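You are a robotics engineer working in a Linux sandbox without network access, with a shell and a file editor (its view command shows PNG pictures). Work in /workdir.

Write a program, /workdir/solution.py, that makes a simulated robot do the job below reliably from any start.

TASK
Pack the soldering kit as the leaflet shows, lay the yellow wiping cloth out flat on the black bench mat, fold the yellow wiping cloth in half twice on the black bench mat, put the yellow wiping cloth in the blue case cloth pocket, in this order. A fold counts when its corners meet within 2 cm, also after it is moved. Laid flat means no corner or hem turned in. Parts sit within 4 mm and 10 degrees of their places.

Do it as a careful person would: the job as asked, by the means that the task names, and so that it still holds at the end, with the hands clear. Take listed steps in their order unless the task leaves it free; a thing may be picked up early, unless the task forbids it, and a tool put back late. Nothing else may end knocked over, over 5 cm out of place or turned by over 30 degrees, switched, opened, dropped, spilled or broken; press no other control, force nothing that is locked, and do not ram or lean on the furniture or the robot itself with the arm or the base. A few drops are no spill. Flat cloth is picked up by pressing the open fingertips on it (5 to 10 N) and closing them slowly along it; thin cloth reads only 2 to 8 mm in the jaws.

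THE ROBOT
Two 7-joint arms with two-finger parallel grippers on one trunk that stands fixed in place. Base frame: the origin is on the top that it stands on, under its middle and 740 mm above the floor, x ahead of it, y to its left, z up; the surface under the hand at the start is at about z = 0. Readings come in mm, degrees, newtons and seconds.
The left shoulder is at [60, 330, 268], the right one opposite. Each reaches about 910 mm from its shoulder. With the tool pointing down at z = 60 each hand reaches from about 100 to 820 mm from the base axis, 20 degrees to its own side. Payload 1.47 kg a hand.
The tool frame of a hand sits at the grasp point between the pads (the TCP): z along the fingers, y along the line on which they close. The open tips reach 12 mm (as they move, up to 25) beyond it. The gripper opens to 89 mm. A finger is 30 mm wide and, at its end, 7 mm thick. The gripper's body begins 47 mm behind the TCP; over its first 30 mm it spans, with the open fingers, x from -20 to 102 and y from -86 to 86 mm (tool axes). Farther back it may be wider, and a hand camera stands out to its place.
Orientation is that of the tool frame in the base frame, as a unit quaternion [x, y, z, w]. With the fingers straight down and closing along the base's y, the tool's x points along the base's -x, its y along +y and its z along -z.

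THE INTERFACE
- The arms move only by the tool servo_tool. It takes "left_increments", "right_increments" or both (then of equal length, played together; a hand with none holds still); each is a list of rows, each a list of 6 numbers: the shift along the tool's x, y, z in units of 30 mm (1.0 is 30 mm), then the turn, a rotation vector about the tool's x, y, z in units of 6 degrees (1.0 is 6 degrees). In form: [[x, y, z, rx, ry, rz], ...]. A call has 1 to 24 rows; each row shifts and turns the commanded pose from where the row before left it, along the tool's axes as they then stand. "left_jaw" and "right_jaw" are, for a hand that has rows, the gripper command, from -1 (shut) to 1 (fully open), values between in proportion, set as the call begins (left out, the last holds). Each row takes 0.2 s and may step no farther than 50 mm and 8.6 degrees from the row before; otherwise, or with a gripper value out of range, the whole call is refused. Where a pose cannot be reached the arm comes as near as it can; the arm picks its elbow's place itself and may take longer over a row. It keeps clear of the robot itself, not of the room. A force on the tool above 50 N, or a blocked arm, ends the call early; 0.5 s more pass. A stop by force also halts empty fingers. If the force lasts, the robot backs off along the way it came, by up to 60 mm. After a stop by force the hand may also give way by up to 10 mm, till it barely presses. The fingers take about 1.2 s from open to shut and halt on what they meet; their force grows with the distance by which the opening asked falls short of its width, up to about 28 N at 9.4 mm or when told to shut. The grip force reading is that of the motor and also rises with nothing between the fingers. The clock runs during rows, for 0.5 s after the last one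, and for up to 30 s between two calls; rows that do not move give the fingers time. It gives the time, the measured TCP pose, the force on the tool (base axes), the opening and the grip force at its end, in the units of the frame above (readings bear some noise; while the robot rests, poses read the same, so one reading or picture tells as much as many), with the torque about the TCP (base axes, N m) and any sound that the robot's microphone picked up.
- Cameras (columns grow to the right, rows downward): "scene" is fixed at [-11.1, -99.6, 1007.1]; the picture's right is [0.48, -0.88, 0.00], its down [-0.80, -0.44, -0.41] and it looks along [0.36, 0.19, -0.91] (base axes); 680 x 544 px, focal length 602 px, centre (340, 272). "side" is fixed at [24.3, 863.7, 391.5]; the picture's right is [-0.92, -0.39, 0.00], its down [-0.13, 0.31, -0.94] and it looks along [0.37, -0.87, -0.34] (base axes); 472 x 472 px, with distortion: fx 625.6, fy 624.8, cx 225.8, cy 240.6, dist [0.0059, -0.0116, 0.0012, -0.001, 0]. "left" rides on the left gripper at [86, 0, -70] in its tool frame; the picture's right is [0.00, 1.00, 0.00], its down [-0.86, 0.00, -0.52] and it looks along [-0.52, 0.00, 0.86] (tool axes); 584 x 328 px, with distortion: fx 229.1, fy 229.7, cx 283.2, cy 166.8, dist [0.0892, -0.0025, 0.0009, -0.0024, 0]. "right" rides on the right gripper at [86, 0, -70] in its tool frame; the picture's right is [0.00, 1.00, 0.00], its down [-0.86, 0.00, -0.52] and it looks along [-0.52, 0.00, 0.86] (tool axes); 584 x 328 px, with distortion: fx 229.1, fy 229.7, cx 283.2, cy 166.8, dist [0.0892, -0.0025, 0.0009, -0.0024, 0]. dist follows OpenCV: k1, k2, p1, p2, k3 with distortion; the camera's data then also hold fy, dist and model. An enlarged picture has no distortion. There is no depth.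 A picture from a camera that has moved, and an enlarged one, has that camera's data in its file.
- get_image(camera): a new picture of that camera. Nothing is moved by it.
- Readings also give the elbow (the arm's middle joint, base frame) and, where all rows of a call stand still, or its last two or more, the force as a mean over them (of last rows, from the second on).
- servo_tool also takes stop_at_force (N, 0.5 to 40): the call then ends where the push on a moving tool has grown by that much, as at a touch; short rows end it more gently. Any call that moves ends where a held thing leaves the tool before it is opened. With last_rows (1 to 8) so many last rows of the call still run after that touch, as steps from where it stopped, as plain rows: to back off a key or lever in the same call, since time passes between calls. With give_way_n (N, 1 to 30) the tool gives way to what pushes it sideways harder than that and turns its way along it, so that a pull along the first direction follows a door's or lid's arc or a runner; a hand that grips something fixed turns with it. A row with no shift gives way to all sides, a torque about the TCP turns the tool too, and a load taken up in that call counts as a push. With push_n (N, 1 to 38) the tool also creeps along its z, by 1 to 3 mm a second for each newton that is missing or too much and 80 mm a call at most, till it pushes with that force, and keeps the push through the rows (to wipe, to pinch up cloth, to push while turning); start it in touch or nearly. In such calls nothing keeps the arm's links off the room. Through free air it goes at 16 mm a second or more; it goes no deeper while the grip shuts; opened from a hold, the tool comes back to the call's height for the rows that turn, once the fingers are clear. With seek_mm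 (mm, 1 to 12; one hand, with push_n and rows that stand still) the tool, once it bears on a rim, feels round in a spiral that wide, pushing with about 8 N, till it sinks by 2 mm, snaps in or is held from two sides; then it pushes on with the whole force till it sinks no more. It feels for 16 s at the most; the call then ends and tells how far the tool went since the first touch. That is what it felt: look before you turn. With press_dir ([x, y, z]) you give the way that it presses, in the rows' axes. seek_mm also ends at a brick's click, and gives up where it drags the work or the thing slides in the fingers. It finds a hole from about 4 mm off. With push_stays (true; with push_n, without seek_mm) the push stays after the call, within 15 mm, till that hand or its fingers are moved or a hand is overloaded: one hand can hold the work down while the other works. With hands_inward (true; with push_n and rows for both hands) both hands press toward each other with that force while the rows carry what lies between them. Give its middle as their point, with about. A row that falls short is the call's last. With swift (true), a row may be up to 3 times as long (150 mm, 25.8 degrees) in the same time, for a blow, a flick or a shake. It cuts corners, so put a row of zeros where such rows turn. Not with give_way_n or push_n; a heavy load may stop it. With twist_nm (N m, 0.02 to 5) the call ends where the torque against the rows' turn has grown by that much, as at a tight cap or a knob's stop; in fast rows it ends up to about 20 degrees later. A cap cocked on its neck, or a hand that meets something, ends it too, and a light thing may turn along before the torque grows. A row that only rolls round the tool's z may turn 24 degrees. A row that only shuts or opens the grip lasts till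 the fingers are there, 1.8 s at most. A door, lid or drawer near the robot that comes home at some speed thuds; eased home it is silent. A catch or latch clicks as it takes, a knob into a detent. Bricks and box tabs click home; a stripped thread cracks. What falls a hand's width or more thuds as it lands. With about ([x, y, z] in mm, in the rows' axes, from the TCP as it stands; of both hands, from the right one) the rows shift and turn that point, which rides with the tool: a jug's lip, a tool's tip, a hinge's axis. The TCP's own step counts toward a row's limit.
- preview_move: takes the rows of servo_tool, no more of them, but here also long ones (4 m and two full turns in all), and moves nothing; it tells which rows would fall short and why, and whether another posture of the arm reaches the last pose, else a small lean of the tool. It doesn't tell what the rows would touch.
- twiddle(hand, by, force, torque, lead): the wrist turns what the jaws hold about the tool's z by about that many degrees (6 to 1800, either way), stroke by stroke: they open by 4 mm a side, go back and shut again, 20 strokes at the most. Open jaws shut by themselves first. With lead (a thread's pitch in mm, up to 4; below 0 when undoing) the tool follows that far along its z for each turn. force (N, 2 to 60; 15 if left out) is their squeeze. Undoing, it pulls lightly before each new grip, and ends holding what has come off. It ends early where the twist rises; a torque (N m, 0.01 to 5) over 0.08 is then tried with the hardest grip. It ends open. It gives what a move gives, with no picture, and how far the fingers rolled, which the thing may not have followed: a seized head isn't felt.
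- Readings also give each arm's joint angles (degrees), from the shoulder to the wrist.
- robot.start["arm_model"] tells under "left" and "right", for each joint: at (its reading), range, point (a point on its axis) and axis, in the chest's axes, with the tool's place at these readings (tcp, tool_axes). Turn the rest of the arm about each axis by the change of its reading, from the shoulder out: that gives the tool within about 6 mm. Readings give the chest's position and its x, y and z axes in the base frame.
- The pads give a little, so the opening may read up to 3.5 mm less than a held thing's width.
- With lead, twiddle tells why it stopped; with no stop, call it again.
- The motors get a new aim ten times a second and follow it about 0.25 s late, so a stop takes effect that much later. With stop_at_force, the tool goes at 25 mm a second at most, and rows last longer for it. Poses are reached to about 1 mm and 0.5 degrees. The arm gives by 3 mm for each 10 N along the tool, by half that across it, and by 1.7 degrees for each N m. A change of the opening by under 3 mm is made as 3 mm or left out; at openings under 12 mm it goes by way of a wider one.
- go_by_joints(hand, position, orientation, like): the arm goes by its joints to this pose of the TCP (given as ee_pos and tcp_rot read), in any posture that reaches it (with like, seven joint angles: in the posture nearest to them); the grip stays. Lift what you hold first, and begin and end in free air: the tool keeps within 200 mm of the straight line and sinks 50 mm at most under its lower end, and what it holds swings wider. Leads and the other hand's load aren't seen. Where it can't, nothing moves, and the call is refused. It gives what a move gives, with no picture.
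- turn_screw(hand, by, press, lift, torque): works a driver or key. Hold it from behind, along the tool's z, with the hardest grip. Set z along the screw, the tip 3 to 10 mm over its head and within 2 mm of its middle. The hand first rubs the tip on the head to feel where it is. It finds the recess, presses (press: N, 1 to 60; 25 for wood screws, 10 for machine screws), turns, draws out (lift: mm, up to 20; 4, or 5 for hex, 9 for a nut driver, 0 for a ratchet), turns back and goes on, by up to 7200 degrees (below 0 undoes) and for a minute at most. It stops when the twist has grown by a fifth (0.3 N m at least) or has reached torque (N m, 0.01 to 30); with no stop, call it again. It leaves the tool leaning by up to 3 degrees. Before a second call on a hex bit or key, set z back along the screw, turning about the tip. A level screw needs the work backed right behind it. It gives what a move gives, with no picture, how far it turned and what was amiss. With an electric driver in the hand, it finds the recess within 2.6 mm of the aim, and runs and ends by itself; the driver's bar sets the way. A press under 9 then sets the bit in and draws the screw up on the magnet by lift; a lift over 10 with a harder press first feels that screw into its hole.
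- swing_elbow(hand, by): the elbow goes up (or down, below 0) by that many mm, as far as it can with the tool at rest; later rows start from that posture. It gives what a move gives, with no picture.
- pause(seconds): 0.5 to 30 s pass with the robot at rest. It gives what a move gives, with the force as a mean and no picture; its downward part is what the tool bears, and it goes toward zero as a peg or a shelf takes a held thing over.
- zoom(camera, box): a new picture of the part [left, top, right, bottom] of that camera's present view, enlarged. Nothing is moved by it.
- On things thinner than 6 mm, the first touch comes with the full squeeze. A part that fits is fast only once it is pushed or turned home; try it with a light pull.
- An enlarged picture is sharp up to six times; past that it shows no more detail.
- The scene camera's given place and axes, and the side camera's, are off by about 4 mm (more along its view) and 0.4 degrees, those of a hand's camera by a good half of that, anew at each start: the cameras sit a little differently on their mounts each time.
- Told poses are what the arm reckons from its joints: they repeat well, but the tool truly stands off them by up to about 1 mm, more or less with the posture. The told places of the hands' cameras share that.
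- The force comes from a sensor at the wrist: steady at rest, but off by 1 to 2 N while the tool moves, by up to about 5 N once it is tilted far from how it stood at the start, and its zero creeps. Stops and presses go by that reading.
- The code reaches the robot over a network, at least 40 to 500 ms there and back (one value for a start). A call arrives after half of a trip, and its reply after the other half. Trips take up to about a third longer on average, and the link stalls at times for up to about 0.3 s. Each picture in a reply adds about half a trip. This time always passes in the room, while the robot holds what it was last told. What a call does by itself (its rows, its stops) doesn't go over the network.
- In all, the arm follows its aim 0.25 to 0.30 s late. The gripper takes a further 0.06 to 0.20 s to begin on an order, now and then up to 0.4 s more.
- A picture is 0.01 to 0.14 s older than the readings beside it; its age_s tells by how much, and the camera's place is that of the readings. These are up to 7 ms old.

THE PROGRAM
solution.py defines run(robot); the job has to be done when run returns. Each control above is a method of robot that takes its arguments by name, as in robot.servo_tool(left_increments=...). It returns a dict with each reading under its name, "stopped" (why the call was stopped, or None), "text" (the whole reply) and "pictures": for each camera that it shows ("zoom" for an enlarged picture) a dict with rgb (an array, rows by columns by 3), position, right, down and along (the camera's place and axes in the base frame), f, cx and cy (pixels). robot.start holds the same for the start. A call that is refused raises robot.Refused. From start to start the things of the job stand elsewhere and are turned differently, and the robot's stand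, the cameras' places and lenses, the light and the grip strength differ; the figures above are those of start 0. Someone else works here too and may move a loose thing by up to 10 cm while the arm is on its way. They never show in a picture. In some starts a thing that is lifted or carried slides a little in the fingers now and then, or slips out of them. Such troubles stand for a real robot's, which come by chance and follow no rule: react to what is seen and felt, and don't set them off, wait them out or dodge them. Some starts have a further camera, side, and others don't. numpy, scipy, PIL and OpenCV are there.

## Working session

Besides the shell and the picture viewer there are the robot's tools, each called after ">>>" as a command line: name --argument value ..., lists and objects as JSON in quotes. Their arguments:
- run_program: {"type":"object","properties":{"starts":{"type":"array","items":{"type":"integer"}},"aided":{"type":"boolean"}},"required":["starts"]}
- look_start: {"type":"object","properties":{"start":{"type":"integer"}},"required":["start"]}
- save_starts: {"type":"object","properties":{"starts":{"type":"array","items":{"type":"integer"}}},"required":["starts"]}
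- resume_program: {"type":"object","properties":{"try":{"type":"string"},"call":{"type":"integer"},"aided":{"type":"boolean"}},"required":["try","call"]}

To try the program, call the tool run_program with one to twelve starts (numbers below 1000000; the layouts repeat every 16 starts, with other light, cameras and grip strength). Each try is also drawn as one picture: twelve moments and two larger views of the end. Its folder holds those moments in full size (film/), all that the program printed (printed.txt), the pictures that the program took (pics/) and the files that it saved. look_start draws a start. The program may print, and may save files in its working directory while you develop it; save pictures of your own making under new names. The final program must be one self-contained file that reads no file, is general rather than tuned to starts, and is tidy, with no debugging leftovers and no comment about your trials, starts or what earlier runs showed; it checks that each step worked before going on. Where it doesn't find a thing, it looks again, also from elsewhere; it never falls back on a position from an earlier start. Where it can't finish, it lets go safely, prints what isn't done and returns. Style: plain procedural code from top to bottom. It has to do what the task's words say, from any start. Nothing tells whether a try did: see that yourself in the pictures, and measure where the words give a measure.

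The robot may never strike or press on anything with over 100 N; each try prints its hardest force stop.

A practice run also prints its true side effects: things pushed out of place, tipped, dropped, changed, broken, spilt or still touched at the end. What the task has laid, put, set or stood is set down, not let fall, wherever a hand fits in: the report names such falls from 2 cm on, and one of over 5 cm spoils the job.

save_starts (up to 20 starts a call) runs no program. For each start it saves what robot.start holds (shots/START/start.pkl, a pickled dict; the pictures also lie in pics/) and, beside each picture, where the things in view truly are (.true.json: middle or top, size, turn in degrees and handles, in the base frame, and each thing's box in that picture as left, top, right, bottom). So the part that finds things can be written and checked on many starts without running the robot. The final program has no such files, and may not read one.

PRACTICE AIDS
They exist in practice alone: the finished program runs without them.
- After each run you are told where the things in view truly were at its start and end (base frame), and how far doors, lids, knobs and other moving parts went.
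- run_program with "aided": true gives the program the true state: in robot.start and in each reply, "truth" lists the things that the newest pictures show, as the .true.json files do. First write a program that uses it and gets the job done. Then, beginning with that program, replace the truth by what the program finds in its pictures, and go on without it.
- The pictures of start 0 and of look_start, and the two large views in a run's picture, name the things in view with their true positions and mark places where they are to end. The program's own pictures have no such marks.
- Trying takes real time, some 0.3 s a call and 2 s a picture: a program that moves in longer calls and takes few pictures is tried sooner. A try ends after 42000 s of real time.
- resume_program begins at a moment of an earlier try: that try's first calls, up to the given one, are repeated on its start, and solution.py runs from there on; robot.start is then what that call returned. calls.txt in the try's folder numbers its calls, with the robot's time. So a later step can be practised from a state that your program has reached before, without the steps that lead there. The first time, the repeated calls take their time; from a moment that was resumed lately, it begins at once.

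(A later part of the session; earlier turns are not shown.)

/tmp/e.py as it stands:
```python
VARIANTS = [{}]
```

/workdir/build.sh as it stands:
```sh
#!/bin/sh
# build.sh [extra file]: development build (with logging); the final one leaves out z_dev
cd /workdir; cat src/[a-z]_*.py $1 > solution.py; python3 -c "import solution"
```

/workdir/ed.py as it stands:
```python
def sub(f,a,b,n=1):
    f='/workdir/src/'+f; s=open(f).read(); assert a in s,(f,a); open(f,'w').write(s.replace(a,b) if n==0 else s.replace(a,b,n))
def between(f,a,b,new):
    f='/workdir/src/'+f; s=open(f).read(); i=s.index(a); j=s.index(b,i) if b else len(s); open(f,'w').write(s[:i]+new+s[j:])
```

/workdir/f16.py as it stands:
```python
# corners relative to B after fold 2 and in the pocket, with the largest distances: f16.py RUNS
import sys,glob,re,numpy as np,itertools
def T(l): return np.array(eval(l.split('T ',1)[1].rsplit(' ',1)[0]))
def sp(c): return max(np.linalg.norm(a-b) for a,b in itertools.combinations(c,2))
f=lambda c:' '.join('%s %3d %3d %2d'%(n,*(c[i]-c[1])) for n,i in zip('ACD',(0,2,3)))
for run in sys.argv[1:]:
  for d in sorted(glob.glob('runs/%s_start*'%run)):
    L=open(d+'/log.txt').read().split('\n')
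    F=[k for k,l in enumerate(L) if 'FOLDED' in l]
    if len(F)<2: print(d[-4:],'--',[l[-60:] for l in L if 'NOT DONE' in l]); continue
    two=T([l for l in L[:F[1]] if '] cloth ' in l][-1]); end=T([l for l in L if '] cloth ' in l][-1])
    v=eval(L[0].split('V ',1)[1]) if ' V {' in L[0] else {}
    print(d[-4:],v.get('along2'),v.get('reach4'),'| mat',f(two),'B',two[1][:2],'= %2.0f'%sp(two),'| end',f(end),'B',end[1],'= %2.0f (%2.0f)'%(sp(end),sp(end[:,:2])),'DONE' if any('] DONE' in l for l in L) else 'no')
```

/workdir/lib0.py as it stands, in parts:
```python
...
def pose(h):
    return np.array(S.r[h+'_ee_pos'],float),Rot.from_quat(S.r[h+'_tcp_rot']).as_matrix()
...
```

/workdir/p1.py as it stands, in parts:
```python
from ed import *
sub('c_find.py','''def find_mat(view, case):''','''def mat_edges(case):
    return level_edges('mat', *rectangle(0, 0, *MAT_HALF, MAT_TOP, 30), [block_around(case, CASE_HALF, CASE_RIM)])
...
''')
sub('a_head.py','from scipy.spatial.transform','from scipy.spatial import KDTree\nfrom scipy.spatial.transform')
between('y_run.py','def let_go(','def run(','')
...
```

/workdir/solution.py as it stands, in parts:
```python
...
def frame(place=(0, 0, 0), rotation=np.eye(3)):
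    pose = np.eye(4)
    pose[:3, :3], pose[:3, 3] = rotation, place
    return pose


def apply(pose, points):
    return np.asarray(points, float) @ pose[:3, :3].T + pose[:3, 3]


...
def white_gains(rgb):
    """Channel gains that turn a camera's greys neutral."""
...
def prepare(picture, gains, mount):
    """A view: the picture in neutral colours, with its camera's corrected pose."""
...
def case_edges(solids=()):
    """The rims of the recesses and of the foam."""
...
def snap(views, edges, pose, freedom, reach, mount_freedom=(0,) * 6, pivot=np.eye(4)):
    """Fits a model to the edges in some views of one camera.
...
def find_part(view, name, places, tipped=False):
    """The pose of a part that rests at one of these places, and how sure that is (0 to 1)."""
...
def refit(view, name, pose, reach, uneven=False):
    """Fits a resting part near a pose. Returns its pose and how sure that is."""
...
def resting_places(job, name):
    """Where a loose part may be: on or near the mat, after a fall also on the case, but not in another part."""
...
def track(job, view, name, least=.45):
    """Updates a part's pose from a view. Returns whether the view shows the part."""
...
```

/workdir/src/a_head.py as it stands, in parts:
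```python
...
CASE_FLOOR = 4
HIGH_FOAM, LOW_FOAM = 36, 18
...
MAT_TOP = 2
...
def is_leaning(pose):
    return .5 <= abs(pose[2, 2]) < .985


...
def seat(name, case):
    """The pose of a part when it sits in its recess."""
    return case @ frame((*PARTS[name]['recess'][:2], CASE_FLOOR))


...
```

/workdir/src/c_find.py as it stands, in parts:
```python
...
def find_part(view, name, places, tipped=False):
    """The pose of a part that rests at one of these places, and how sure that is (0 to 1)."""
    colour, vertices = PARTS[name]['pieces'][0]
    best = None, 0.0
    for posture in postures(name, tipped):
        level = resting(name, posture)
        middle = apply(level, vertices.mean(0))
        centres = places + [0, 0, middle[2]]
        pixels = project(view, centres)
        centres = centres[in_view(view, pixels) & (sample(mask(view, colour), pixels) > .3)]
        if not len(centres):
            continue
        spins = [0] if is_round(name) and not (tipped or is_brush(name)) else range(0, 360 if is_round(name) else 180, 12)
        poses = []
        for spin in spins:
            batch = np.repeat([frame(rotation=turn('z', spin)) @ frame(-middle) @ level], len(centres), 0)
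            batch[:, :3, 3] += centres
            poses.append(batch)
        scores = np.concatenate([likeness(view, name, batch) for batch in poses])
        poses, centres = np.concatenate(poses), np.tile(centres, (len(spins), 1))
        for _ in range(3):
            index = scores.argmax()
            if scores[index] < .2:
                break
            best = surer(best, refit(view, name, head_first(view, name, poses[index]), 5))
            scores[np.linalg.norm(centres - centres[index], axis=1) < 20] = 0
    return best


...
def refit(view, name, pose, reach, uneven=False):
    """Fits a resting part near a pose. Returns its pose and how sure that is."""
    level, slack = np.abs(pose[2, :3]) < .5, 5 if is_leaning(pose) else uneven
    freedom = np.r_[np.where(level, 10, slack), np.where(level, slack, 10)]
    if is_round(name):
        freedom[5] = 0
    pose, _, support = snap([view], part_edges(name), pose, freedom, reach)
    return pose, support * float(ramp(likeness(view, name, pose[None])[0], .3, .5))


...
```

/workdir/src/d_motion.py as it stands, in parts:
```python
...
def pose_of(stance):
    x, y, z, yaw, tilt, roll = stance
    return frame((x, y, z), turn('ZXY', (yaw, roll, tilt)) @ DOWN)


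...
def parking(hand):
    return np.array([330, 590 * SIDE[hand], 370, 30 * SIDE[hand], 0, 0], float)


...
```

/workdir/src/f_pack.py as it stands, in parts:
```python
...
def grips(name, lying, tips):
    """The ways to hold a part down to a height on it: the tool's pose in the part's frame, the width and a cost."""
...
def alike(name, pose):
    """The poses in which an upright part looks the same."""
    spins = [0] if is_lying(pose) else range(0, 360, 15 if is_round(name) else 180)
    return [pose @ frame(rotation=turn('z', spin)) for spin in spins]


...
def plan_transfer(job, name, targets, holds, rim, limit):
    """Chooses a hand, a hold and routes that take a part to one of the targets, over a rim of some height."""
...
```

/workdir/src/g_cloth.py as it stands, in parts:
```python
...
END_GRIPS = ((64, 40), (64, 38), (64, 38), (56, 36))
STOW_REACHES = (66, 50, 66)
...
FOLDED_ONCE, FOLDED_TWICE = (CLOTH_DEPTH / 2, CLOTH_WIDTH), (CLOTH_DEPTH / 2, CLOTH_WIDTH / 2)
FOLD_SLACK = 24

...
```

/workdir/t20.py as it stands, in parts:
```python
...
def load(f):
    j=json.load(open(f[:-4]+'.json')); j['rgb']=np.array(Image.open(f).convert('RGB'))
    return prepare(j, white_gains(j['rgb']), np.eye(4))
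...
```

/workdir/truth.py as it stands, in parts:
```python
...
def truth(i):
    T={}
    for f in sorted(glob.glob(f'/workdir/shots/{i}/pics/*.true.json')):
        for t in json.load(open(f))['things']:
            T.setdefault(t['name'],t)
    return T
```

```bash
cd /workdir; sed -i 's/^FOLD_SLACK = 24/FOLD_SLACK = 26/' src/g_cloth.py; ./build.sh /tmp/e.py; cat > t74.py <<'E'
import sys,glob,os,json,pickle,cv2,numpy as np,time
from PIL import Image
import solution as S
S.log=lambda *a:None
def pic(p):
    d=json.load(open(p[:-4]+'.json')); d['rgb']=np.array(Image.open(p).convert('RGB')); return d
d='runs/060_start4394/pics/'
g={c:S.white_gains(np.array(Image.open(glob.glob(d+'*_%s.png'%c)[0]).convert('RGB'))) for c in ('scene','left','right')}
print([l[-60:] for l in open(d+'../truth.txt')][:0])
tr=[l for l in open(d+'../truth.txt') if 'solder reel' in l]
for l in tr:
    n,t=l.split(' ',1)
    if 203<=int(n)<=236: print(n,[x[:4] for x in eval(t) if 'reel' in x[0] or x[0]=='blue case'])
case=S.frame((345,330,0)); 
job=dict(mat=S.frame((322.5,0,0)),case=case,parts={},dropped={'solder reel'},packed=[])
for f,c in (('236_zoom.png','scene'),('270_right.png','right')):
    v=S.prepare(pic(d+f),g[c],np.eye(4))
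    _,mount,sup=S.snap([v],S.case_edges(),case,(0,)*6,12,(4,4,6,.4,.4,.4)); v=S.prepare(pic(d+f),g[c],mount)
    t=time.time(); ok=S.track(job,v,'solder reel'); p=job['parts'].get('solder reel')
    print(f,sup,ok,time.time()-t)
    if p is not None: print(S.apply(p,(0,0,21)),p[:3,2],np.degrees(np.arccos(p[2,2])),S.refit(v,'solder reel',p,3)[1])
    for tipped in (False,True):
        q,s=S.find_part(v,'solder reel',S.resting_places(job,'solder reel'),tipped)
        if q is not None: print('  ',tipped,S.apply(q,(0,0,21)),np.degrees(np.arccos(q[2,2])),s)
E
python3 t74.py
```

```text
[]
203 [('green solder reel', [196.0, 274.0, 33.0], 103.0, 27)]
204 [('green solder reel', [196.0, 274.0, 33.0], 103.0, 27)]
205 [('green solder reel', [196.0, 274.0, 33.0], 103.0, 27)]
206 [('green solder reel', [196.0, 274.0, 33.0], 103.0, 27)]
207 [('green solder reel', [196.0, 274.0, 33.0], 103.0, 27)]
208 [('green solder reel', [196.0, 274.0, 33.0], 103.0, 27)]
209 [('green solder reel', [196.0, 274.0, 33.0], 103.0, 27)]
210 [('green solder reel', [196.0, 274.0, 33.0], 103.0, 27)]
211 [('green solder reel', [196.0, 274.0, 33.0], 103.0, 27)]
212 [('green solder reel', [196.0, 274.0, 33.0], 103.0, 27)]
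213 [('green solder reel', [196.0, 274.0, 33.0], 103.0, 27)]
214 [('green solder reel', [196.0, 274.0, 33.0], 103.0, 27)]
215 [('green solder reel', [196.0, 274.0, 33.0], 103.0, 27)]
216 [('green solder reel', [196.0, 274.0, 33.0], 103.0, 27)]
217 [('green solder reel', [196.0, 274.0, 33.0], 103.0, 27)]
218 [('green solder reel', [196.0, 274.0, 33.0], 103.0, 27)]
219 [('green solder reel', [196.0, 274.0, 33.0], 103.0, 27)]
220 [('green solder reel', [196.0, 274.0, 33.0], 103.0, 27)]
221 [('green solder reel', [196.0, 274.0, 33.0], 103.0, 27)]
222 [('green solder reel', [196.0, 274.0, 33.0], 103.0, 27)]
223 [('green solder reel', [196.0, 274.0, 33.0], 103.0, 27)]
224 [('green solder reel', [196.0, 274.0, 33.0], 103.0, 27)]
225 [('green solder reel', [196.0, 274.0, 33.0], 103.0, 27)]
226 [('green solder reel', [196.0, 274.0, 33.0], 103.0, 27)]
227 [('green solder reel', [196.0, 274.0, 33.0], 103.0, 27)]
228 [('green solder reel', [196.0, 274.0, 33.0], 103.0, 27)]
229 [('green solder reel', [196.0, 274.0, 33.0], 103.0, 27)]
230 [('green solder reel', [196.0, 274.0, 33.0], 103.0, 27)]
231 [('green solder reel', [196.0, 274.0, 33.0], 103.0, 27)]
232 [('green solder reel', [196.0, 274.0, 33.0], 103.0, 27)]
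233 [('green solder reel', [196.0, 274.0, 33.0], 103.0, 27)]
234 [('green solder reel', [196.0, 274.0, 33.0], 103.0, 27)]
235 [('green solder reel', [196.0, 274.0, 33.0], 103.0, 27)]
236 [('green solder reel', [196.0, 274.0, 33.0], 103.0, 27)]
236_zoom.png 0.5335051546391752 True 1.767841100692749
[199.8 278.   13.5] [-0.5  0.   0.9] 29.258615749935075 0.8583333333333333
   False [184.2 273.   39. ] 0.0 0.41025641025641024
   True [199.8 278.   13.5] 29.258615749935075 0.8583333333333333
270_right.png 0.47580645161290325 True 1.4319727420806885
[195.  272.   30.6] [-0.4 -0.   0.9] 25.496942406052316 0.7368421052631579
   False [199.9 274.6  39. ] 0.0 0.09928303606369916
   True [195.  272.   30.6] 25.496942406052316 0.7593984962406015
```

```bash
cd /workdir; cat > /tmp/p3.py <<'E'
import sys; sys.path.insert(0,'/workdir')
from ed import *
sub('c_find.py','''    level, slack = np.abs(pose[2, :3]) < .5, 5 if is_leaning(pose) else uneven
    freedom = np.r_[np.where(level, 10, slack), np.where(level, slack, 10)]
''','''    level = np.abs(pose[2, :3]) < .6
    freedom = np.r_[np.where(level, 10, uneven), np.where(level, 5 if is_leaning(pose) else uneven, 10)]
''')
sub('c_find.py','''        centres = places + [0, 0, middle[2]]
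''','''        sunk = np.minimum(places[:, 2:] - MAT_TOP, LOW_FOAM - CASE_FLOOR) * is_leaning(level)
        centres = places + (middle[2] - sunk) * [0, 0, 1]
''')
sub('a_head.py',"    return .5 <= abs(pose[2, 2]) < .985","    return .8 < abs(pose[2, 2]) < .985")
E
python3 /tmp/p3.py; ./build.sh /tmp/e.py; sed -i '/^for l in tr:/,+2d' t74.py; cat >> t74.py <<'E'
# plan with a kinematic stand-in that allows everything
class Rb:
    class Refused(Exception): pass
    def preview_move(s,**k): return dict(text='')
from scipy.spatial.transform import Rotation as R
rd={}
for h in S.HANDS:
    P=S.pose_of(S.parking(h)); rd.update({h+'_ee_pos':P[:3,3],h+'_tcp_rot':R.from_matrix(P[:3,:3]).as_quat(),h+'_joint angles':S.REST_JOINTS,h+'_opening':50})
job.update(robot=Rb(),reading=rd,cloth=np.empty((0,3)));job['failed picks']=[]
for n in list(S.PARTS)[:5]: job['parts'][n]=S.seat(n,case)
S.log=print; n='solder reel'
S.plan_transfer(job,n,S.alike(n,S.seat(n,case)),S.grips(n,False,18),18,15)
E
python3 t74.py
```

```text
[]
236_zoom.png 0.5335051546391752 True 1.1043241024017334
[196.3 274.1  30.4] [-0.5  0.   0.9] 28.775315599225582 0.7083333333333334
   False [184.2 273.   39. ] 0.0 0.41025641025641024
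   True [196.3 274.1  30.4] 28.775315599225582 0.75
270_right.png 0.47580645161290325 True 1.1277050971984863
[194.7 271.6  29.6] [-0.4 -0.   0.9] 25.131057984632207 0.7518796992481203
   False [199.9 274.6  39. ] 0.0 0.09928303606369916
   True [177.6 263.   34. ] 25.12231538890812 0.38
solder reel right 6.1 [186.2 271.4  47.7  -0.2 -25.1   0.7] [252.8 325.9  45.1  -0.   -0.    0. ] [97, 97, 73]
```

```bash
cd /workdir; cat > /tmp/e.py <<'E'
VARIANTS = [
 dict(),
 dict(END_GRIPS=((72, 40), (72, 38), (72, 38), (64, 36))),
 dict(STOW_REACHES=(50, 66, 50))]
E
./build.sh /tmp/e.py; python3 mock.py 14; tail -5 /tmp/mock/x_start14/log.txt | cut -c1-200; cp -r src bak/src_061
python3 -c "print([4416+16*k+l for k,l in enumerate([0,1,3,5,6,7,8,9,11,12,14,15])])"
```

```text
Not done: the cloth is not in the pocket
14 ok, sim 605
[  28 605.2 #661]   rewinding right [47.5, -19.4, -11.0, 120.8, -3.7, 78.3, -142.1]
[  28 605.2 #666] cloth [[-103, -130], [-130, -319], [139, -350], [103, -140]] 0.488 T [[-112, -140, 16], [-135, -324, 1], [137, -354, 1], [148, -125, 3]] 0.64
[  28 605.2 #666] NOT DONE the cloth is not in the pocket
[  28 605.2 #666]   rewinding left [52.4, -32.6, -18.2, 125.2, -9.7, 86.2, -142.4]
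[  28 605.2 #667]   rewinding right [47.5, -19.4, -11.0, 120.8, -3.7, 78.3, -142.1]
[4416, 4433, 4451, 4469, 4486, 4503, 4520, 4537, 4555, 4572, 4590, 4607]
```

>>> run_program --starts '[4416,4433,4451,4469,4486,4503,4520,4537,4555,4572,4590,4607]' --aided true

```text
start 4416: the program ran to its end; ended at 725 s after 453 calls; force stops 0; side effects: none; picture: runs/061_start4416/film.png
truly, at the start (base frame, mm): orange gas can middle [416.0, -84.0, 55.0], turned -84.0 degrees; heat gel bottle middle [418.0, 152.0, 40.0], turned -45.0 degrees; red fitting brush middle [262.0, 80.0, 13.0], turned -93.0 degrees; blue fitting brush middle [235.0, 25.0, 13.0], turned -85.0 degrees; small flux tin middle [388.0, 42.0, 18.0], turned 101.0 degrees; green solder reel middle [335.0, 143.0, 23.0], turned 116.0 degrees; red tape spool middle [408.0, -26.0, 14.0], turned -177.0 degrees; brown abrasive block middle [288.0, -53.0, 15.0], turned -81.0 degrees; small olive box middle [221.0, 145.0, 16.0], turned 37.0 degrees; yellow wiping cloth middle [309.0, -221.0, 6.0], its own corners [[175.0, -148.0, 3.0], [168.0, -327.0, 1.0], [441.0, -354.0, 1.0], [446.0, -119.0, 4.0]], 64% lying open; black bench mat top [322.0, 0.0, 2.0], turned 90.0 degrees; blue case cloth pocket top [431.0, 330.0, 4.0], turned 90.0 degrees; blue soldering case middle [345.0, 330.0, 19.0], turned -90.0 degrees; yellow pipe tail middle [363.0, -386.0, 49.0], turned 90.0 degrees; blue pipe tail middle [311.0, -386.0, 49.0], turned 90.0 degrees; soldering kit leaflet middle [595.0, -10.0, 133.0], turned -90.0 degrees
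truly, at the end (base frame, mm): orange gas can middle [314.0, 405.0, 57.0], turned -84.0 degrees; heat gel bottle middle [315.0, 344.0, 42.0], turned -45.0 degrees; red fitting brush middle [315.0, 292.0, 64.0], turned -175.0 degrees; blue fitting brush middle [314.0, 247.0, 64.0], turned -180.0 degrees; small flux tin middle [254.0, 401.0, 20.0], turned 103.0 degrees; green solder reel middle [252.0, 326.0, 25.0], turned 114.0 degrees; red tape spool middle [253.0, 258.0, 16.0], turned -176.0 degrees; brown abrasive block middle [196.0, 379.0, 17.0], turned -90.0 degrees; small olive box middle [197.0, 276.0, 18.0], turned 90.0 degrees; yellow wiping cloth middle [425.0, 317.0, 11.0], its own corners [[496.0, 244.0, 14.0], [489.0, 242.0, 5.0], [494.0, 238.0, 6.0], [492.0, 244.0, 11.0]], 25% lying open; black bench mat top [322.0, 0.0, 2.0], turned 90.0 degrees; blue case cloth pocket top [431.0, 330.0, 4.0], turned 90.0 degrees; manifold leaflet middle [509.0, -670.0, 133.0], turned -90.0 degrees; new cartridge middle [205.0, 665.0, 30.0], turned 90.0 degrees; push-fit stop end middle [194.0, -553.0, 15.0], turned 90.0 degrees; blue pipe tail middle [311.0, -386.0, 49.0], turned 90.0 degrees

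start 4433: the program ran to its end; ended at 674 s after 451 calls; force stops 0; side effects: none; picture: runs/061_start4433/film.png
truly, at the start (base frame, mm): orange gas can middle [440.0, -15.0, 55.0], turned 139.0 degrees; heat gel bottle middle [247.0, -41.0, 40.0], turned -171.0 degrees; red fitting brush middle [275.0, 75.0, 13.0], turned -90.0 degrees; blue fitting brush middle [287.0, 26.0, 13.0], turned -93.0 degrees; small flux tin middle [424.0, 115.0, 18.0], turned -41.0 degrees; green solder reel middle [227.0, 134.0, 23.0], turned 167.0 degrees; red tape spool middle [327.0, 139.0, 14.0], turned 10.0 degrees; brown abrasive block middle [147.0, 41.0, 15.0], turned 78.0 degrees; small olive box middle [148.0, 140.0, 16.0], turned -98.0 degrees; yellow wiping cloth middle [303.0, -231.0, 9.0], its own corners [[169.0, -156.0, 3.0], [162.0, -336.0, 1.0], [435.0, -362.0, 1.0], [440.0, -127.0, 3.0]], 64% lying open; black bench mat top [322.0, 0.0, 2.0], turned 90.0 degrees; blue case cloth pocket top [431.0, 330.0, 4.0], turned 90.0 degrees; soldering kit leaflet middle [595.0, -10.0, 133.0], turned -90.0 degrees; blue soldering case middle [345.0, 330.0, 19.0], turned -90.0 degrees; yellow pipe tail middle [363.0, -386.0, 49.0], turned 90.0 degrees; blue pipe tail middle [311.0, -386.0, 49.0], turned 90.0 degrees
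truly, at the end (base frame, mm): orange gas can middle [314.0, 405.0, 57.0], turned 136.0 degrees; heat gel bottle middle [314.0, 344.0, 42.0], turned -171.0 degrees; red fitting brush middle [316.0, 292.0, 64.0], turned 176.0 degrees; blue fitting brush middle [315.0, 249.0, 64.0], turned 180.0 degrees; small flux tin middle [253.0, 400.0, 20.0], turned -41.0 degrees; green solder reel middle [252.0, 327.0, 25.0], turned 168.0 degrees; red tape spool middle [254.0, 257.0, 16.0], turned 12.0 degrees; brown abrasive block middle [195.0, 378.0, 17.0], turned 90.0 degrees; small olive box middle [195.0, 275.0, 18.0], turned -90.0 degrees; yellow wiping cloth middle [422.0, 320.0, 11.0], its own corners [[497.0, 246.0, 14.0], [490.0, 251.0, 5.0], [494.0, 249.0, 7.0], [494.0, 246.0, 11.0]], 24% lying open; black bench mat top [322.0, 0.0, 2.0], turned 90.0 degrees; blue case cloth pocket top [431.0, 330.0, 4.0], turned 90.0 degrees; manifold leaflet middle [509.0, -670.0, 133.0], turned -90.0 degrees; new cartridge middle [205.0, 665.0, 30.0], turned 90.0 degrees; blue pipe tail middle [311.0, -386.0, 49.0], turned 90.0 degrees; yellow pipe tail middle [363.0, -386.0, 49.0], turned 90.0 degrees

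start 4451: the program ran to its end; ended at 794 s after 429 calls; force stops 0; side effects: none; picture: runs/061_start4451/film.png
truly, at the start (base frame, mm): orange gas can middle [390.0, 125.0, 55.0], turned 40.0 degrees; heat gel bottle middle [376.0, 191.0, 40.0], turned 178.0 degrees; red fitting brush middle [274.0, 161.0, 13.0], turned -105.0 degrees; blue fitting brush middle [271.0, 101.0, 13.0], turned -94.0 degrees; small flux tin middle [361.0, 23.0, 18.0], turned -59.0 degrees; green solder reel middle [417.0, 264.0, 23.0], turned 90.0 degrees; red tape spool middle [172.0, 187.0, 14.0], turned -177.0 degrees; brown abrasive block middle [213.0, 31.0, 15.0], turned -50.0 degrees; small olive box middle [217.0, 251.0, 16.0], turned -154.0 degrees; yellow wiping cloth middle [256.0, -123.0, 10.0], its own corners [[124.0, -45.0, 1.0], [117.0, -227.0, 1.0], [390.0, -250.0, 1.0], [392.0, -16.0, 3.0]], 64% lying open; black bench mat top [323.0, 100.0, 2.0], turned 90.0 degrees; blue case cloth pocket top [431.0, 430.0, 4.0], turned 90.0 degrees; blue soldering case middle [345.0, 430.0, 19.0], turned -90.0 degrees; soldering kit leaflet middle [595.0, 90.0, 133.0], turned -90.0 degrees; yellow pipe tail middle [363.0, -286.0, 49.0], turned 90.0 degrees; blue pipe tail middle [311.0, -286.0, 49.0], turned 90.0 degrees
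truly, at the end (base frame, mm): orange gas can middle [315.0, 505.0, 57.0], turned 39.0 degrees; heat gel bottle middle [315.0, 443.0, 42.0], turned 177.0 degrees; red fitting brush middle [314.0, 392.0, 64.0], turned 180.0 degrees; blue fitting brush middle [316.0, 348.0, 64.0], turned 180.0 degrees; small flux tin middle [253.0, 500.0, 20.0], turned -59.0 degrees; green solder reel middle [252.0, 426.0, 25.0], turned 90.0 degrees; red tape spool middle [252.0, 358.0, 16.0], turned -176.0 degrees; brown abrasive block middle [196.0, 477.0, 17.0], turned -90.0 degrees; small olive box middle [196.0, 374.0, 18.0], turned -90.0 degrees; yellow wiping cloth middle [425.0, 420.0, 10.0], its own corners [[499.0, 347.0, 12.0], [492.0, 345.0, 5.0], [496.0, 346.0, 5.0], [490.0, 344.0, 10.0]], 25% lying open; black bench mat top [323.0, 100.0, 2.0], turned 90.0 degrees; blue case cloth pocket top [432.0, 430.0, 4.0], turned 90.0 degrees; manifold leaflet middle [509.0, -570.0, 133.0], turned -90.0 degrees; yellow valve handle middle [188.0, -610.0, 10.0], turned -99.0 degrees; blue soldering case middle [345.0, 430.0, 19.0], turned -90.0 degrees; push-fit stop end middle [194.0, -453.0, 15.0], turned 90.0 degrees

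start 4469: the program ran to its end; ended at 652 s after 442 calls; force stops 1, the hardest at 50 N; side effects: none; picture: runs/061_start4469/film.png
truly, at the start (base frame, mm): orange gas can middle [144.0, -132.0, 54.0], turned -35.0 degrees; heat gel bottle middle [379.0, -120.0, 40.0], turned -20.0 degrees; red fitting brush middle [277.0, -82.0, 13.0], turned -87.0 degrees; blue fitting brush middle [264.0, -140.0, 13.0], turned -89.0 degrees; small flux tin middle [361.0, -231.0, 18.0], turned -56.0 degrees; green solder reel middle [396.0, -12.0, 23.0], turned 59.0 degrees; red tape spool middle [308.0, -8.0, 14.0], turned 142.0 degrees; brown abrasive block middle [266.0, -235.0, 15.0], turned 95.0 degrees; small olive box middle [193.0, 25.0, 16.0], turned -14.0 degrees; yellow wiping cloth middle [296.0, -385.0, 9.0], its own corners [[164.0, -305.0, 3.0], [154.0, -486.0, 1.0], [426.0, -516.0, 1.0], [434.0, -282.0, 3.0]], 64% lying open; black bench mat top [323.0, -150.0, 2.0], turned 90.0 degrees; blue case cloth pocket top [431.0, 180.0, 4.0], turned 90.0 degrees; yellow pipe tail middle [363.0, -536.0, 49.0], turned 90.0 degrees; blue pipe tail middle [311.0, -536.0, 49.0], turned 90.0 degrees; red pipe tail middle [259.0, -536.0, 49.0], turned 90.0 degrees; white pipe liner middle [363.0, -584.0, 17.0], turned 90.0 degrees
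truly, at the end (base frame, mm): orange gas can middle [315.0, 255.0, 57.0], turned -34.0 degrees; heat gel bottle middle [314.0, 194.0, 42.0], turned -19.0 degrees; red fitting brush middle [315.0, 141.0, 64.0], turned -180.0 degrees; blue fitting brush middle [315.0, 97.0, 64.0], turned -178.0 degrees; small flux tin middle [253.0, 250.0, 20.0], turned -57.0 degrees; green solder reel middle [253.0, 177.0, 25.0], turned 68.0 degrees; red tape spool middle [252.0, 108.0, 16.0], turned 141.0 degrees; brown abrasive block middle [196.0, 227.0, 17.0], turned 89.0 degrees; small olive box middle [197.0, 125.0, 18.0], turned -90.0 degrees; yellow wiping cloth middle [424.0, 172.0, 11.0], its own corners [[494.0, 93.0, 16.0], [489.0, 101.0, 5.0], [494.0, 99.0, 7.0], [488.0, 90.0, 9.0]], 24% lying open; black bench mat top [323.0, -150.0, 2.0], turned 90.0 degrees; blue case cloth pocket top [432.0, 180.0, 4.0], turned 90.0 degrees; pressure reducer leaflet middle [469.0, 655.0, 133.0], turned -90.0 degrees; blue pipe tail middle [311.0, -536.0, 49.0], turned 90.0 degrees; yellow pipe tail middle [363.0, -536.0, 49.0], turned 90.0 degrees; red pipe tail middle [259.0, -536.0, 49.0], turned 90.0 degrees

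start 4486: the program ran to its end; ended at 976 s after 474 calls; force stops 0; side effects: none; picture: runs/061_start4486/film.png
truly, at the start (base frame, mm): orange gas can middle [426.0, -42.0, 55.0], turned -14.0 degrees; heat gel bottle middle [400.0, 42.0, 40.0], turned 58.0 degrees; red fitting brush middle [299.0, 77.0, 13.0], turned -91.0 degrees; blue fitting brush middle [295.0, 28.0, 13.0], turned -90.0 degrees; small flux tin middle [338.0, -61.0, 18.0], turned -90.0 degrees; green solder reel middle [388.0, 146.0, 23.0], turned -134.0 degrees; red tape spool middle [233.0, -70.0, 14.0], turned 8.0 degrees; brown abrasive block middle [169.0, -12.0, 15.0], turned 106.0 degrees; small olive box middle [293.0, 140.0, 16.0], turned -148.0 degrees; yellow wiping cloth middle [309.0, -221.0, 6.0], its own corners [[175.0, -148.0, 3.0], [167.0, -327.0, 1.0], [441.0, -354.0, 1.0], [446.0, -120.0, 4.0]], 64% lying open; black bench mat top [322.0, 0.0, 2.0], turned 90.0 degrees; blue case cloth pocket top [431.0, 330.0, 4.0], turned 90.0 degrees; blue soldering case middle [345.0, 330.0, 19.0], turned -90.0 degrees; soldering kit leaflet middle [595.0, -10.0, 133.0], turned -90.0 degrees; yellow pipe tail middle [363.0, -386.0, 49.0], turned 90.0 degrees; blue pipe tail middle [311.0, -386.0, 49.0], turned 90.0 degrees
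truly, at the end (base frame, mm): orange gas can middle [315.0, 404.0, 57.0], turned -13.0 degrees; heat gel bottle middle [316.0, 343.0, 42.0], turned 58.0 degrees; red fitting brush middle [316.0, 292.0, 64.0], turned 180.0 degrees; blue fitting brush middle [315.0, 248.0, 64.0], turned -176.0 degrees; small flux tin middle [254.0, 400.0, 20.0], turned -96.0 degrees; green solder reel middle [252.0, 325.0, 25.0], turned -135.0 degrees; red tape spool middle [252.0, 258.0, 16.0], turned 15.0 degrees; brown abrasive block middle [197.0, 378.0, 17.0], turned 90.0 degrees; small olive box middle [196.0, 276.0, 18.0], turned -90.0 degrees; yellow wiping cloth middle [429.0, 315.0, 13.0], its own corners [[518.0, 269.0, 16.0], [494.0, 244.0, 5.0], [502.0, 245.0, 5.0], [503.0, 241.0, 13.0]], 25% lying open; black bench mat top [322.0, 0.0, 2.0], turned 90.0 degrees; blue case cloth pocket top [432.0, 330.0, 4.0], turned 90.0 degrees; manifold leaflet middle [509.0, -670.0, 133.0], turned -90.0 degrees; new cartridge middle [205.0, 665.0, 30.0], turned 90.0 degrees; blue pipe tail middle [311.0, -386.0, 49.0], turned 90.0 degrees; pressure reducer leaflet middle [469.0, 805.0, 133.0], turned -90.0 degrees

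start 4503: the program ran to its end; ended at 732 s after 479 calls; force stops 0; side effects: none; picture: runs/061_start4503/film.png
truly, at the start (base frame, mm): orange gas can middle [412.0, 37.0, 55.0], turned 143.0 degrees; heat gel bottle middle [316.0, 139.0, 40.0], turned -6.0 degrees; red fitting brush middle [275.0, 75.0, 13.0], turned -90.0 degrees; blue fitting brush middle [299.0, 27.0, 13.0], turned -87.0 degrees; small flux tin middle [343.0, -44.0, 18.0], turned 78.0 degrees; green solder reel middle [194.0, 127.0, 23.0], turned 86.0 degrees; red tape spool middle [417.0, 113.0, 14.0], turned -161.0 degrees; brown abrasive block middle [213.0, -64.0, 15.0], turned -103.0 degrees; small olive box middle [252.0, 148.0, 16.0], turned -88.0 degrees; yellow wiping cloth middle [321.0, -236.0, 10.0], its own corners [[188.0, -158.0, 3.0], [180.0, -338.0, 1.0], [453.0, -365.0, 1.0], [459.0, -132.0, 3.0]], 64% lying open; black bench mat top [322.0, 0.0, 2.0], turned 90.0 degrees; blue case cloth pocket top [431.0, 330.0, 4.0], turned 90.0 degrees; blue soldering case middle [345.0, 330.0, 19.0], turned -90.0 degrees; soldering kit leaflet middle [595.0, -10.0, 133.0], turned -90.0 degrees; yellow pipe tail middle [363.0, -386.0, 49.0], turned 90.0 degrees; blue pipe tail middle [311.0, -386.0, 49.0], turned 90.0 degrees
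truly, at the end (base frame, mm): orange gas can middle [315.0, 405.0, 57.0], turned 142.0 degrees; heat gel bottle middle [315.0, 344.0, 42.0], turned -7.0 degrees; red fitting brush middle [316.0, 293.0, 64.0], turned 177.0 degrees; blue fitting brush middle [315.0, 248.0, 64.0], turned 179.0 degrees; small flux tin middle [253.0, 401.0, 20.0], turned 78.0 degrees; green solder reel middle [252.0, 326.0, 25.0], turned 85.0 degrees; red tape spool middle [253.0, 256.0, 16.0], turned -148.0 degrees; brown abrasive block middle [197.0, 378.0, 17.0], turned -90.0 degrees; small olive box middle [197.0, 275.0, 18.0], turned -90.0 degrees; yellow wiping cloth middle [427.0, 324.0, 10.0], its own corners [[504.0, 253.0, 14.0], [490.0, 246.0, 5.0], [496.0, 247.0, 6.0], [488.0, 242.0, 13.0]], 25% lying open; black bench mat top [322.0, 0.0, 2.0], turned 90.0 degrees; blue case cloth pocket top [431.0, 330.0, 4.0], turned 90.0 degrees; manifold leaflet middle [509.0, -670.0, 133.0], turned -90.0 degrees; new cartridge middle [205.0, 665.0, 30.0], turned 90.0 degrees; blue pipe tail middle [311.0, -386.0, 49.0], turned 90.0 degrees; yellow pipe tail middle [363.0, -386.0, 49.0], turned 90.0 degrees

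start 4520: the program ran to its end; ended at 645 s after 458 calls; force stops 1, the hardest at 50 N; side effects: none; picture: runs/061_start4520/film.png
truly, at the start (base frame, mm): orange gas can middle [393.0, 208.0, 55.0], turned 156.0 degrees; heat gel bottle middle [258.0, 232.0, 40.0], turned -124.0 degrees; red fitting brush middle [275.0, 175.0, 13.0], turned -90.0 degrees; blue fitting brush middle [279.0, 135.0, 13.0], turned -90.0 degrees; small flux tin middle [440.0, 26.0, 18.0], turned -74.0 degrees; green solder reel middle [411.0, 129.0, 23.0], turned -109.0 degrees; red tape spool middle [297.0, 6.0, 14.0], turned -52.0 degrees; brown abrasive block middle [185.0, 56.0, 15.0], turned 13.0 degrees; small olive box middle [153.0, 169.0, 16.0], turned -138.0 degrees; yellow wiping cloth middle [261.0, -132.0, 9.0], its own corners [[128.0, -57.0, 1.0], [123.0, -240.0, 1.0], [396.0, -259.0, 1.0], [395.0, -24.0, 3.0]], 63% lying open; black bench mat top [323.0, 100.0, 2.0], turned 90.0 degrees; blue case cloth pocket top [431.0, 430.0, 4.0], turned 90.0 degrees; blue soldering case middle [345.0, 430.0, 19.0], turned -90.0 degrees; soldering kit leaflet middle [595.0, 90.0, 133.0], turned -90.0 degrees; yellow pipe tail middle [363.0, -286.0, 49.0], turned 90.0 degrees; blue pipe tail middle [311.0, -286.0, 49.0], turned 90.0 degrees
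truly, at the end (base frame, mm): orange gas can middle [314.0, 503.0, 57.0], turned 157.0 degrees; heat gel bottle middle [315.0, 443.0, 42.0], turned -123.0 degrees; red fitting brush middle [315.0, 392.0, 64.0], turned 180.0 degrees; blue fitting brush middle [315.0, 348.0, 64.0], turned -178.0 degrees; small flux tin middle [255.0, 499.0, 20.0], turned -74.0 degrees; green solder reel middle [252.0, 426.0, 25.0], turned -108.0 degrees; red tape spool middle [253.0, 356.0, 16.0], turned -50.0 degrees; brown abrasive block middle [196.0, 477.0, 17.0], turned 90.0 degrees; small olive box middle [197.0, 376.0, 18.0], turned 90.0 degrees; yellow wiping cloth middle [426.0, 423.0, 13.0], its own corners [[500.0, 348.0, 17.0], [493.0, 357.0, 5.0], [499.0, 356.0, 6.0], [497.0, 349.0, 10.0]], 24% lying open; black bench mat top [323.0, 100.0, 2.0], turned 90.0 degrees; blue case cloth pocket top [432.0, 430.0, 4.0], turned 90.0 degrees; manifold leaflet middle [509.0, -570.0, 133.0], turned -90.0 degrees; yellow valve handle middle [188.0, -610.0, 10.0], turned -99.0 degrees; blue soldering case middle [345.0, 430.0, 19.0], turned -90.0 degrees; new cartridge middle [205.0, 765.0, 30.0], turned 90.0 degrees

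start 4537: the program ran to its end; ended at 674 s after 460 calls; force stops 0; side effects: none; picture: runs/061_start4537/film.png
truly, at the start (base frame, mm): orange gas can middle [422.0, 76.0, 55.0], turned -108.0 degrees; heat gel bottle middle [442.0, 143.0, 40.0], turned -30.0 degrees; red fitting brush middle [272.0, 73.0, 13.0], turned -88.0 degrees; blue fitting brush middle [283.0, 17.0, 13.0], turned -102.0 degrees; small flux tin middle [434.0, -56.0, 18.0], turned -84.0 degrees; green solder reel middle [345.0, 158.0, 23.0], turned -143.0 degrees; red tape spool middle [342.0, -101.0, 14.0], turned 2.0 degrees; brown abrasive block middle [157.0, -32.0, 15.0], turned 14.0 degrees; small olive box middle [204.0, 136.0, 16.0], turned -97.0 degrees; yellow wiping cloth middle [309.0, -221.0, 6.0], its own corners [[175.0, -148.0, 3.0], [168.0, -327.0, 1.0], [441.0, -354.0, 1.0], [446.0, -119.0, 4.0]], 64% lying open; black bench mat top [322.0, 0.0, 2.0], turned 90.0 degrees; blue case cloth pocket top [431.0, 330.0, 4.0], turned 90.0 degrees; blue soldering case middle [345.0, 330.0, 19.0], turned -90.0 degrees; soldering kit leaflet middle [595.0, -10.0, 133.0], turned -90.0 degrees; yellow pipe tail middle [363.0, -386.0, 49.0], turned 90.0 degrees; blue pipe tail middle [311.0, -386.0, 49.0], turned 90.0 degrees
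truly, at the end (base frame, mm): orange gas can middle [315.0, 404.0, 57.0], turned -110.0 degrees; heat gel bottle middle [315.0, 343.0, 42.0], turned -31.0 degrees; red fitting brush middle [315.0, 292.0, 64.0], turned 180.0 degrees; blue fitting brush middle [315.0, 249.0, 64.0], turned -134.0 degrees; small flux tin middle [251.0, 400.0, 20.0], turned -87.0 degrees; green solder reel middle [252.0, 326.0, 25.0], turned -142.0 degrees; red tape spool middle [253.0, 257.0, 16.0], turned 2.0 degrees; brown abrasive block middle [196.0, 378.0, 17.0], turned 90.0 degrees; small olive box middle [196.0, 276.0, 18.0], turned -90.0 degrees; yellow wiping cloth middle [384.0, 4.0, 5.0], its own corners [[434.0, 168.0, 3.0], [445.0, -164.0, 3.0], [461.0, -151.0, 5.0], [432.0, 182.0, 12.0]], 50% lying open; black bench mat top [322.0, 0.0, 2.0], turned 90.0 degrees; blue case cloth pocket top [431.0, 330.0, 4.0], turned 90.0 degrees; manifold leaflet middle [509.0, -670.0, 133.0], turned -90.0 degrees; new cartridge middle [205.0, 665.0, 30.0], turned 90.0 degrees; blue pipe tail middle [311.0, -386.0, 49.0], turned 90.0 degrees; yellow pipe tail middle [363.0, -386.0, 49.0], turned 90.0 degrees
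Not done: the cloth is not folded corner on corner

start 4555: the program ran to its end; ended at 655 s after 444 calls; force stops 0; side effects: none; picture: runs/061_start4555/film.png
truly, at the start (base frame, mm): orange gas can middle [417.0, -236.0, 55.0], turned -126.0 degrees; heat gel bottle middle [177.0, -150.0, 40.0], turned 168.0 degrees; red fitting brush middle [275.0, -120.0, 13.0], turned -89.0 degrees; blue fitting brush middle [278.0, -178.0, 13.0], turned -83.0 degrees; small flux tin middle [385.0, -162.0, 18.0], turned 90.0 degrees; green solder reel middle [430.0, -90.0, 23.0], turned 159.0 degrees; red tape spool middle [346.0, -257.0, 14.0], turned 71.0 degrees; brown abrasive block middle [208.0, -238.0, 15.0], turned 170.0 degrees; small olive box middle [268.0, -49.0, 16.0], turned -135.0 degrees; yellow wiping cloth middle [309.0, -421.0, 6.0], its own corners [[175.0, -348.0, 3.0], [168.0, -527.0, 1.0], [441.0, -554.0, 1.0], [446.0, -319.0, 4.0]], 64% lying open; black bench mat top [323.0, -200.0, 2.0], turned 90.0 degrees; blue case cloth pocket top [431.0, 130.0, 4.0], turned 90.0 degrees; yellow pipe tail middle [363.0, -586.0, 49.0], turned 90.0 degrees; blue pipe tail middle [311.0, -586.0, 49.0], turned 90.0 degrees; red pipe tail middle [259.0, -586.0, 49.0], turned 90.0 degrees; soldering kit leaflet middle [595.0, -210.0, 133.0], turned -90.0 degrees
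truly, at the end (base frame, mm): orange gas can middle [315.0, 205.0, 57.0], turned -127.0 degrees; heat gel bottle middle [315.0, 143.0, 42.0], turned 169.0 degrees; red fitting brush middle [315.0, 91.0, 64.0], turned -178.0 degrees; blue fitting brush middle [314.0, 48.0, 64.0], turned -157.0 degrees; small flux tin middle [252.0, 200.0, 20.0], turned 91.0 degrees; green solder reel middle [252.0, 126.0, 25.0], turned 161.0 degrees; red tape spool middle [252.0, 57.0, 16.0], turned 75.0 degrees; brown abrasive block middle [197.0, 178.0, 17.0], turned 89.0 degrees; small olive box middle [196.0, 75.0, 18.0], turned -90.0 degrees; yellow wiping cloth middle [427.0, 123.0, 10.0], its own corners [[498.0, 50.0, 14.0], [496.0, 49.0, 5.0], [499.0, 48.0, 7.0], [493.0, 46.0, 11.0]], 25% lying open; black bench mat top [323.0, -200.0, 2.0], turned 90.0 degrees; blue case cloth pocket top [431.0, 130.0, 4.0], turned 90.0 degrees; pressure reducer leaflet middle [468.0, 605.0, 133.0], turned -90.0 degrees; blue pipe tail middle [311.0, -586.0, 49.0], turned 90.0 degrees; yellow pipe tail middle [363.0, -586.0, 49.0], turned 90.0 degrees; red pipe tail middle [259.0, -586.0, 49.0], turned 90.0 degrees

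start 4572: the program ran to its end; ended at 830 s after 421 calls; force stops 0; side effects: none; picture: runs/061_start4572/film.png
truly, at the start (base frame, mm): orange gas can middle [455.0, -57.0, 55.0], turned 147.0 degrees; heat gel bottle middle [426.0, 22.0, 40.0], turned 18.0 degrees; red fitting brush middle [281.0, 63.0, 13.0], turned -71.0 degrees; blue fitting brush middle [280.0, 0.0, 13.0], turned -90.0 degrees; small flux tin middle [353.0, -80.0, 18.0], turned 10.0 degrees; green solder reel middle [382.0, 130.0, 23.0], turned -97.0 degrees; red tape spool middle [153.0, -70.0, 14.0], turned 13.0 degrees; brown abrasive block middle [244.0, -71.0, 15.0], turned 41.0 degrees; small olive box middle [214.0, 135.0, 16.0], turned -163.0 degrees; yellow wiping cloth middle [309.0, -221.0, 6.0], its own corners [[175.0, -148.0, 3.0], [168.0, -327.0, 1.0], [441.0, -354.0, 1.0], [446.0, -119.0, 4.0]], 64% lying open; black bench mat top [322.0, 0.0, 2.0], turned 90.0 degrees; blue case cloth pocket top [431.0, 330.0, 4.0], turned 90.0 degrees; soldering kit leaflet middle [595.0, -10.0, 133.0], turned -90.0 degrees; yellow pipe tail middle [363.0, -386.0, 49.0], turned 90.0 degrees; blue pipe tail middle [311.0, -386.0, 49.0], turned 90.0 degrees; red pipe tail middle [259.0, -386.0, 49.0], turned 90.0 degrees
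truly, at the end (base frame, mm): orange gas can middle [315.0, 404.0, 57.0], turned 150.0 degrees; heat gel bottle middle [315.0, 343.0, 42.0], turned 17.0 degrees; red fitting brush middle [315.0, 292.0, 64.0], turned 180.0 degrees; blue fitting brush middle [315.0, 248.0, 64.0], turned -180.0 degrees; small flux tin middle [252.0, 400.0, 20.0], turned 12.0 degrees; green solder reel middle [252.0, 326.0, 25.0], turned -97.0 degrees; red tape spool middle [254.0, 258.0, 16.0], turned 16.0 degrees; brown abrasive block middle [196.0, 377.0, 17.0], turned 90.0 degrees; small olive box middle [196.0, 274.0, 18.0], turned -90.0 degrees; yellow wiping cloth middle [421.0, 321.0, 12.0], its own corners [[490.0, 240.0, 16.0], [484.0, 250.0, 5.0], [488.0, 248.0, 7.0], [482.0, 240.0, 10.0]], 24% lying open; black bench mat top [322.0, 0.0, 2.0], turned 90.0 degrees; blue case cloth pocket top [431.0, 330.0, 4.0], turned 90.0 degrees; manifold leaflet middle [509.0, -670.0, 133.0], turned -90.0 degrees; new cartridge middle [205.0, 665.0, 30.0], turned 90.0 degrees; push-fit stop end middle [194.0, -553.0, 15.0], turned 90.0 degrees; blue pipe tail middle [311.0, -386.0, 49.0], turned 90.0 degrees

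start 4590: the program ran to its end; ended at 688 s after 430 calls; force stops 0; side effects: none; picture: runs/061_start4590/film.png
truly, at the start (base frame, mm): orange gas can middle [407.0, 72.0, 55.0], turned -15.0 degrees; heat gel bottle middle [372.0, 142.0, 40.0], turned 36.0 degrees; red fitting brush middle [303.0, 54.0, 13.0], turned -81.0 degrees; blue fitting brush middle [368.0, -4.0, 13.0], turned -90.0 degrees; small flux tin middle [161.0, 74.0, 18.0], turned 126.0 degrees; green solder reel middle [298.0, 134.0, 23.0], turned 163.0 degrees; red tape spool middle [263.0, -79.0, 14.0], turned -82.0 degrees; brown abrasive block middle [201.0, -99.0, 15.0], turned -98.0 degrees; small olive box middle [215.0, 148.0, 16.0], turned -6.0 degrees; yellow wiping cloth middle [335.0, -220.0, 10.0], its own corners [[215.0, -136.0, 16.0], [192.0, -320.0, 1.0], [464.0, -350.0, 1.0], [475.0, -121.0, 3.0]], 64% lying open; black bench mat top [322.0, 0.0, 2.0], turned 90.0 degrees; blue case cloth pocket top [431.0, 330.0, 4.0], turned 90.0 degrees; blue soldering case middle [345.0, 330.0, 19.0], turned -90.0 degrees; soldering kit leaflet middle [595.0, -10.0, 133.0], turned -90.0 degrees; yellow pipe tail middle [363.0, -386.0, 49.0], turned 90.0 degrees; blue pipe tail middle [311.0, -386.0, 49.0], turned 90.0 degrees
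truly, at the end (base frame, mm): orange gas can middle [316.0, 405.0, 57.0], turned -15.0 degrees; heat gel bottle middle [315.0, 343.0, 42.0], turned 37.0 degrees; red fitting brush middle [315.0, 292.0, 64.0], turned 180.0 degrees; blue fitting brush middle [316.0, 248.0, 64.0], turned -180.0 degrees; small flux tin middle [253.0, 400.0, 20.0], turned 127.0 degrees; green solder reel middle [252.0, 326.0, 25.0], turned 163.0 degrees; red tape spool middle [253.0, 259.0, 16.0], turned -81.0 degrees; brown abrasive block middle [197.0, 378.0, 17.0], turned -90.0 degrees; small olive box middle [196.0, 275.0, 18.0], turned -89.0 degrees; yellow wiping cloth middle [420.0, 324.0, 12.0], its own corners [[485.0, 243.0, 15.0], [482.0, 252.0, 5.0], [485.0, 248.0, 7.0], [483.0, 244.0, 13.0]], 24% lying open; black bench mat top [322.0, 0.0, 2.0], turned 90.0 degrees; blue case cloth pocket top [431.0, 330.0, 4.0], turned 90.0 degrees; manifold leaflet middle [509.0, -670.0, 133.0], turned -90.0 degrees; new cartridge middle [205.0, 665.0, 30.0], turned 90.0 degrees; blue pipe tail middle [311.0, -386.0, 49.0], turned 90.0 degrees; push-fit stop end middle [194.0, -553.0, 15.0], turned 90.0 degrees

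start 4607: the program ran to its end; ended at 835 s after 457 calls; force stops 0; side effects: none; picture: runs/061_start4607/film.png
truly, at the start (base frame, mm): orange gas can middle [439.0, -145.0, 55.0], turned 21.0 degrees; heat gel bottle middle [458.0, 14.0, 40.0], turned 153.0 degrees; red fitting brush middle [272.0, -26.0, 13.0], turned -97.0 degrees; blue fitting brush middle [237.0, -79.0, 13.0], turned -85.0 degrees; small flux tin middle [353.0, -159.0, 18.0], turned -89.0 degrees; green solder reel middle [388.0, -37.0, 23.0], turned -59.0 degrees; red tape spool middle [203.0, 37.0, 14.0], turned -10.0 degrees; brown abrasive block middle [301.0, 50.0, 15.0], turned -175.0 degrees; small olive box middle [260.0, -192.0, 16.0], turned -12.0 degrees; yellow wiping cloth middle [309.0, -321.0, 6.0], its own corners [[175.0, -248.0, 3.0], [168.0, -427.0, 1.0], [441.0, -454.0, 1.0], [446.0, -219.0, 4.0]], 64% lying open; black bench mat top [323.0, -100.0, 2.0], turned 90.0 degrees; blue case cloth pocket top [431.0, 230.0, 4.0], turned 90.0 degrees; yellow pipe tail middle [363.0, -486.0, 49.0], turned 90.0 degrees; blue pipe tail middle [311.0, -486.0, 49.0], turned 90.0 degrees; white pipe liner middle [363.0, -534.0, 17.0], turned 90.0 degrees; red pipe tail middle [259.0, -486.0, 49.0], turned 90.0 degrees
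truly, at the end (base frame, mm): orange gas can middle [315.0, 305.0, 57.0], turned 20.0 degrees; heat gel bottle middle [314.0, 243.0, 42.0], turned 153.0 degrees; red fitting brush middle [315.0, 192.0, 64.0], turned 180.0 degrees; blue fitting brush middle [314.0, 148.0, 64.0], turned -166.0 degrees; small flux tin middle [253.0, 300.0, 20.0], turned -107.0 degrees; green solder reel middle [253.0, 227.0, 25.0], turned 15.0 degrees; red tape spool middle [253.0, 158.0, 16.0], turned -12.0 degrees; brown abrasive block middle [195.0, 277.0, 17.0], turned 90.0 degrees; small olive box middle [196.0, 176.0, 18.0], turned -90.0 degrees; yellow wiping cloth middle [426.0, 221.0, 10.0], its own corners [[493.0, 144.0, 17.0], [489.0, 141.0, 5.0], [492.0, 141.0, 7.0], [487.0, 140.0, 10.0]], 25% lying open; black bench mat top [323.0, -100.0, 2.0], turned 90.0 degrees; blue case cloth pocket top [431.0, 230.0, 4.0], turned 90.0 degrees; pressure reducer leaflet middle [468.0, 705.0, 133.0], turned -90.0 degrees; blue pipe tail middle [311.0, -486.0, 49.0], turned 90.0 degrees; yellow pipe tail middle [363.0, -486.0, 49.0], turned 90.0 degrees; red pipe tail middle [259.0, -486.0, 49.0], turned 90.0 degrees
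```

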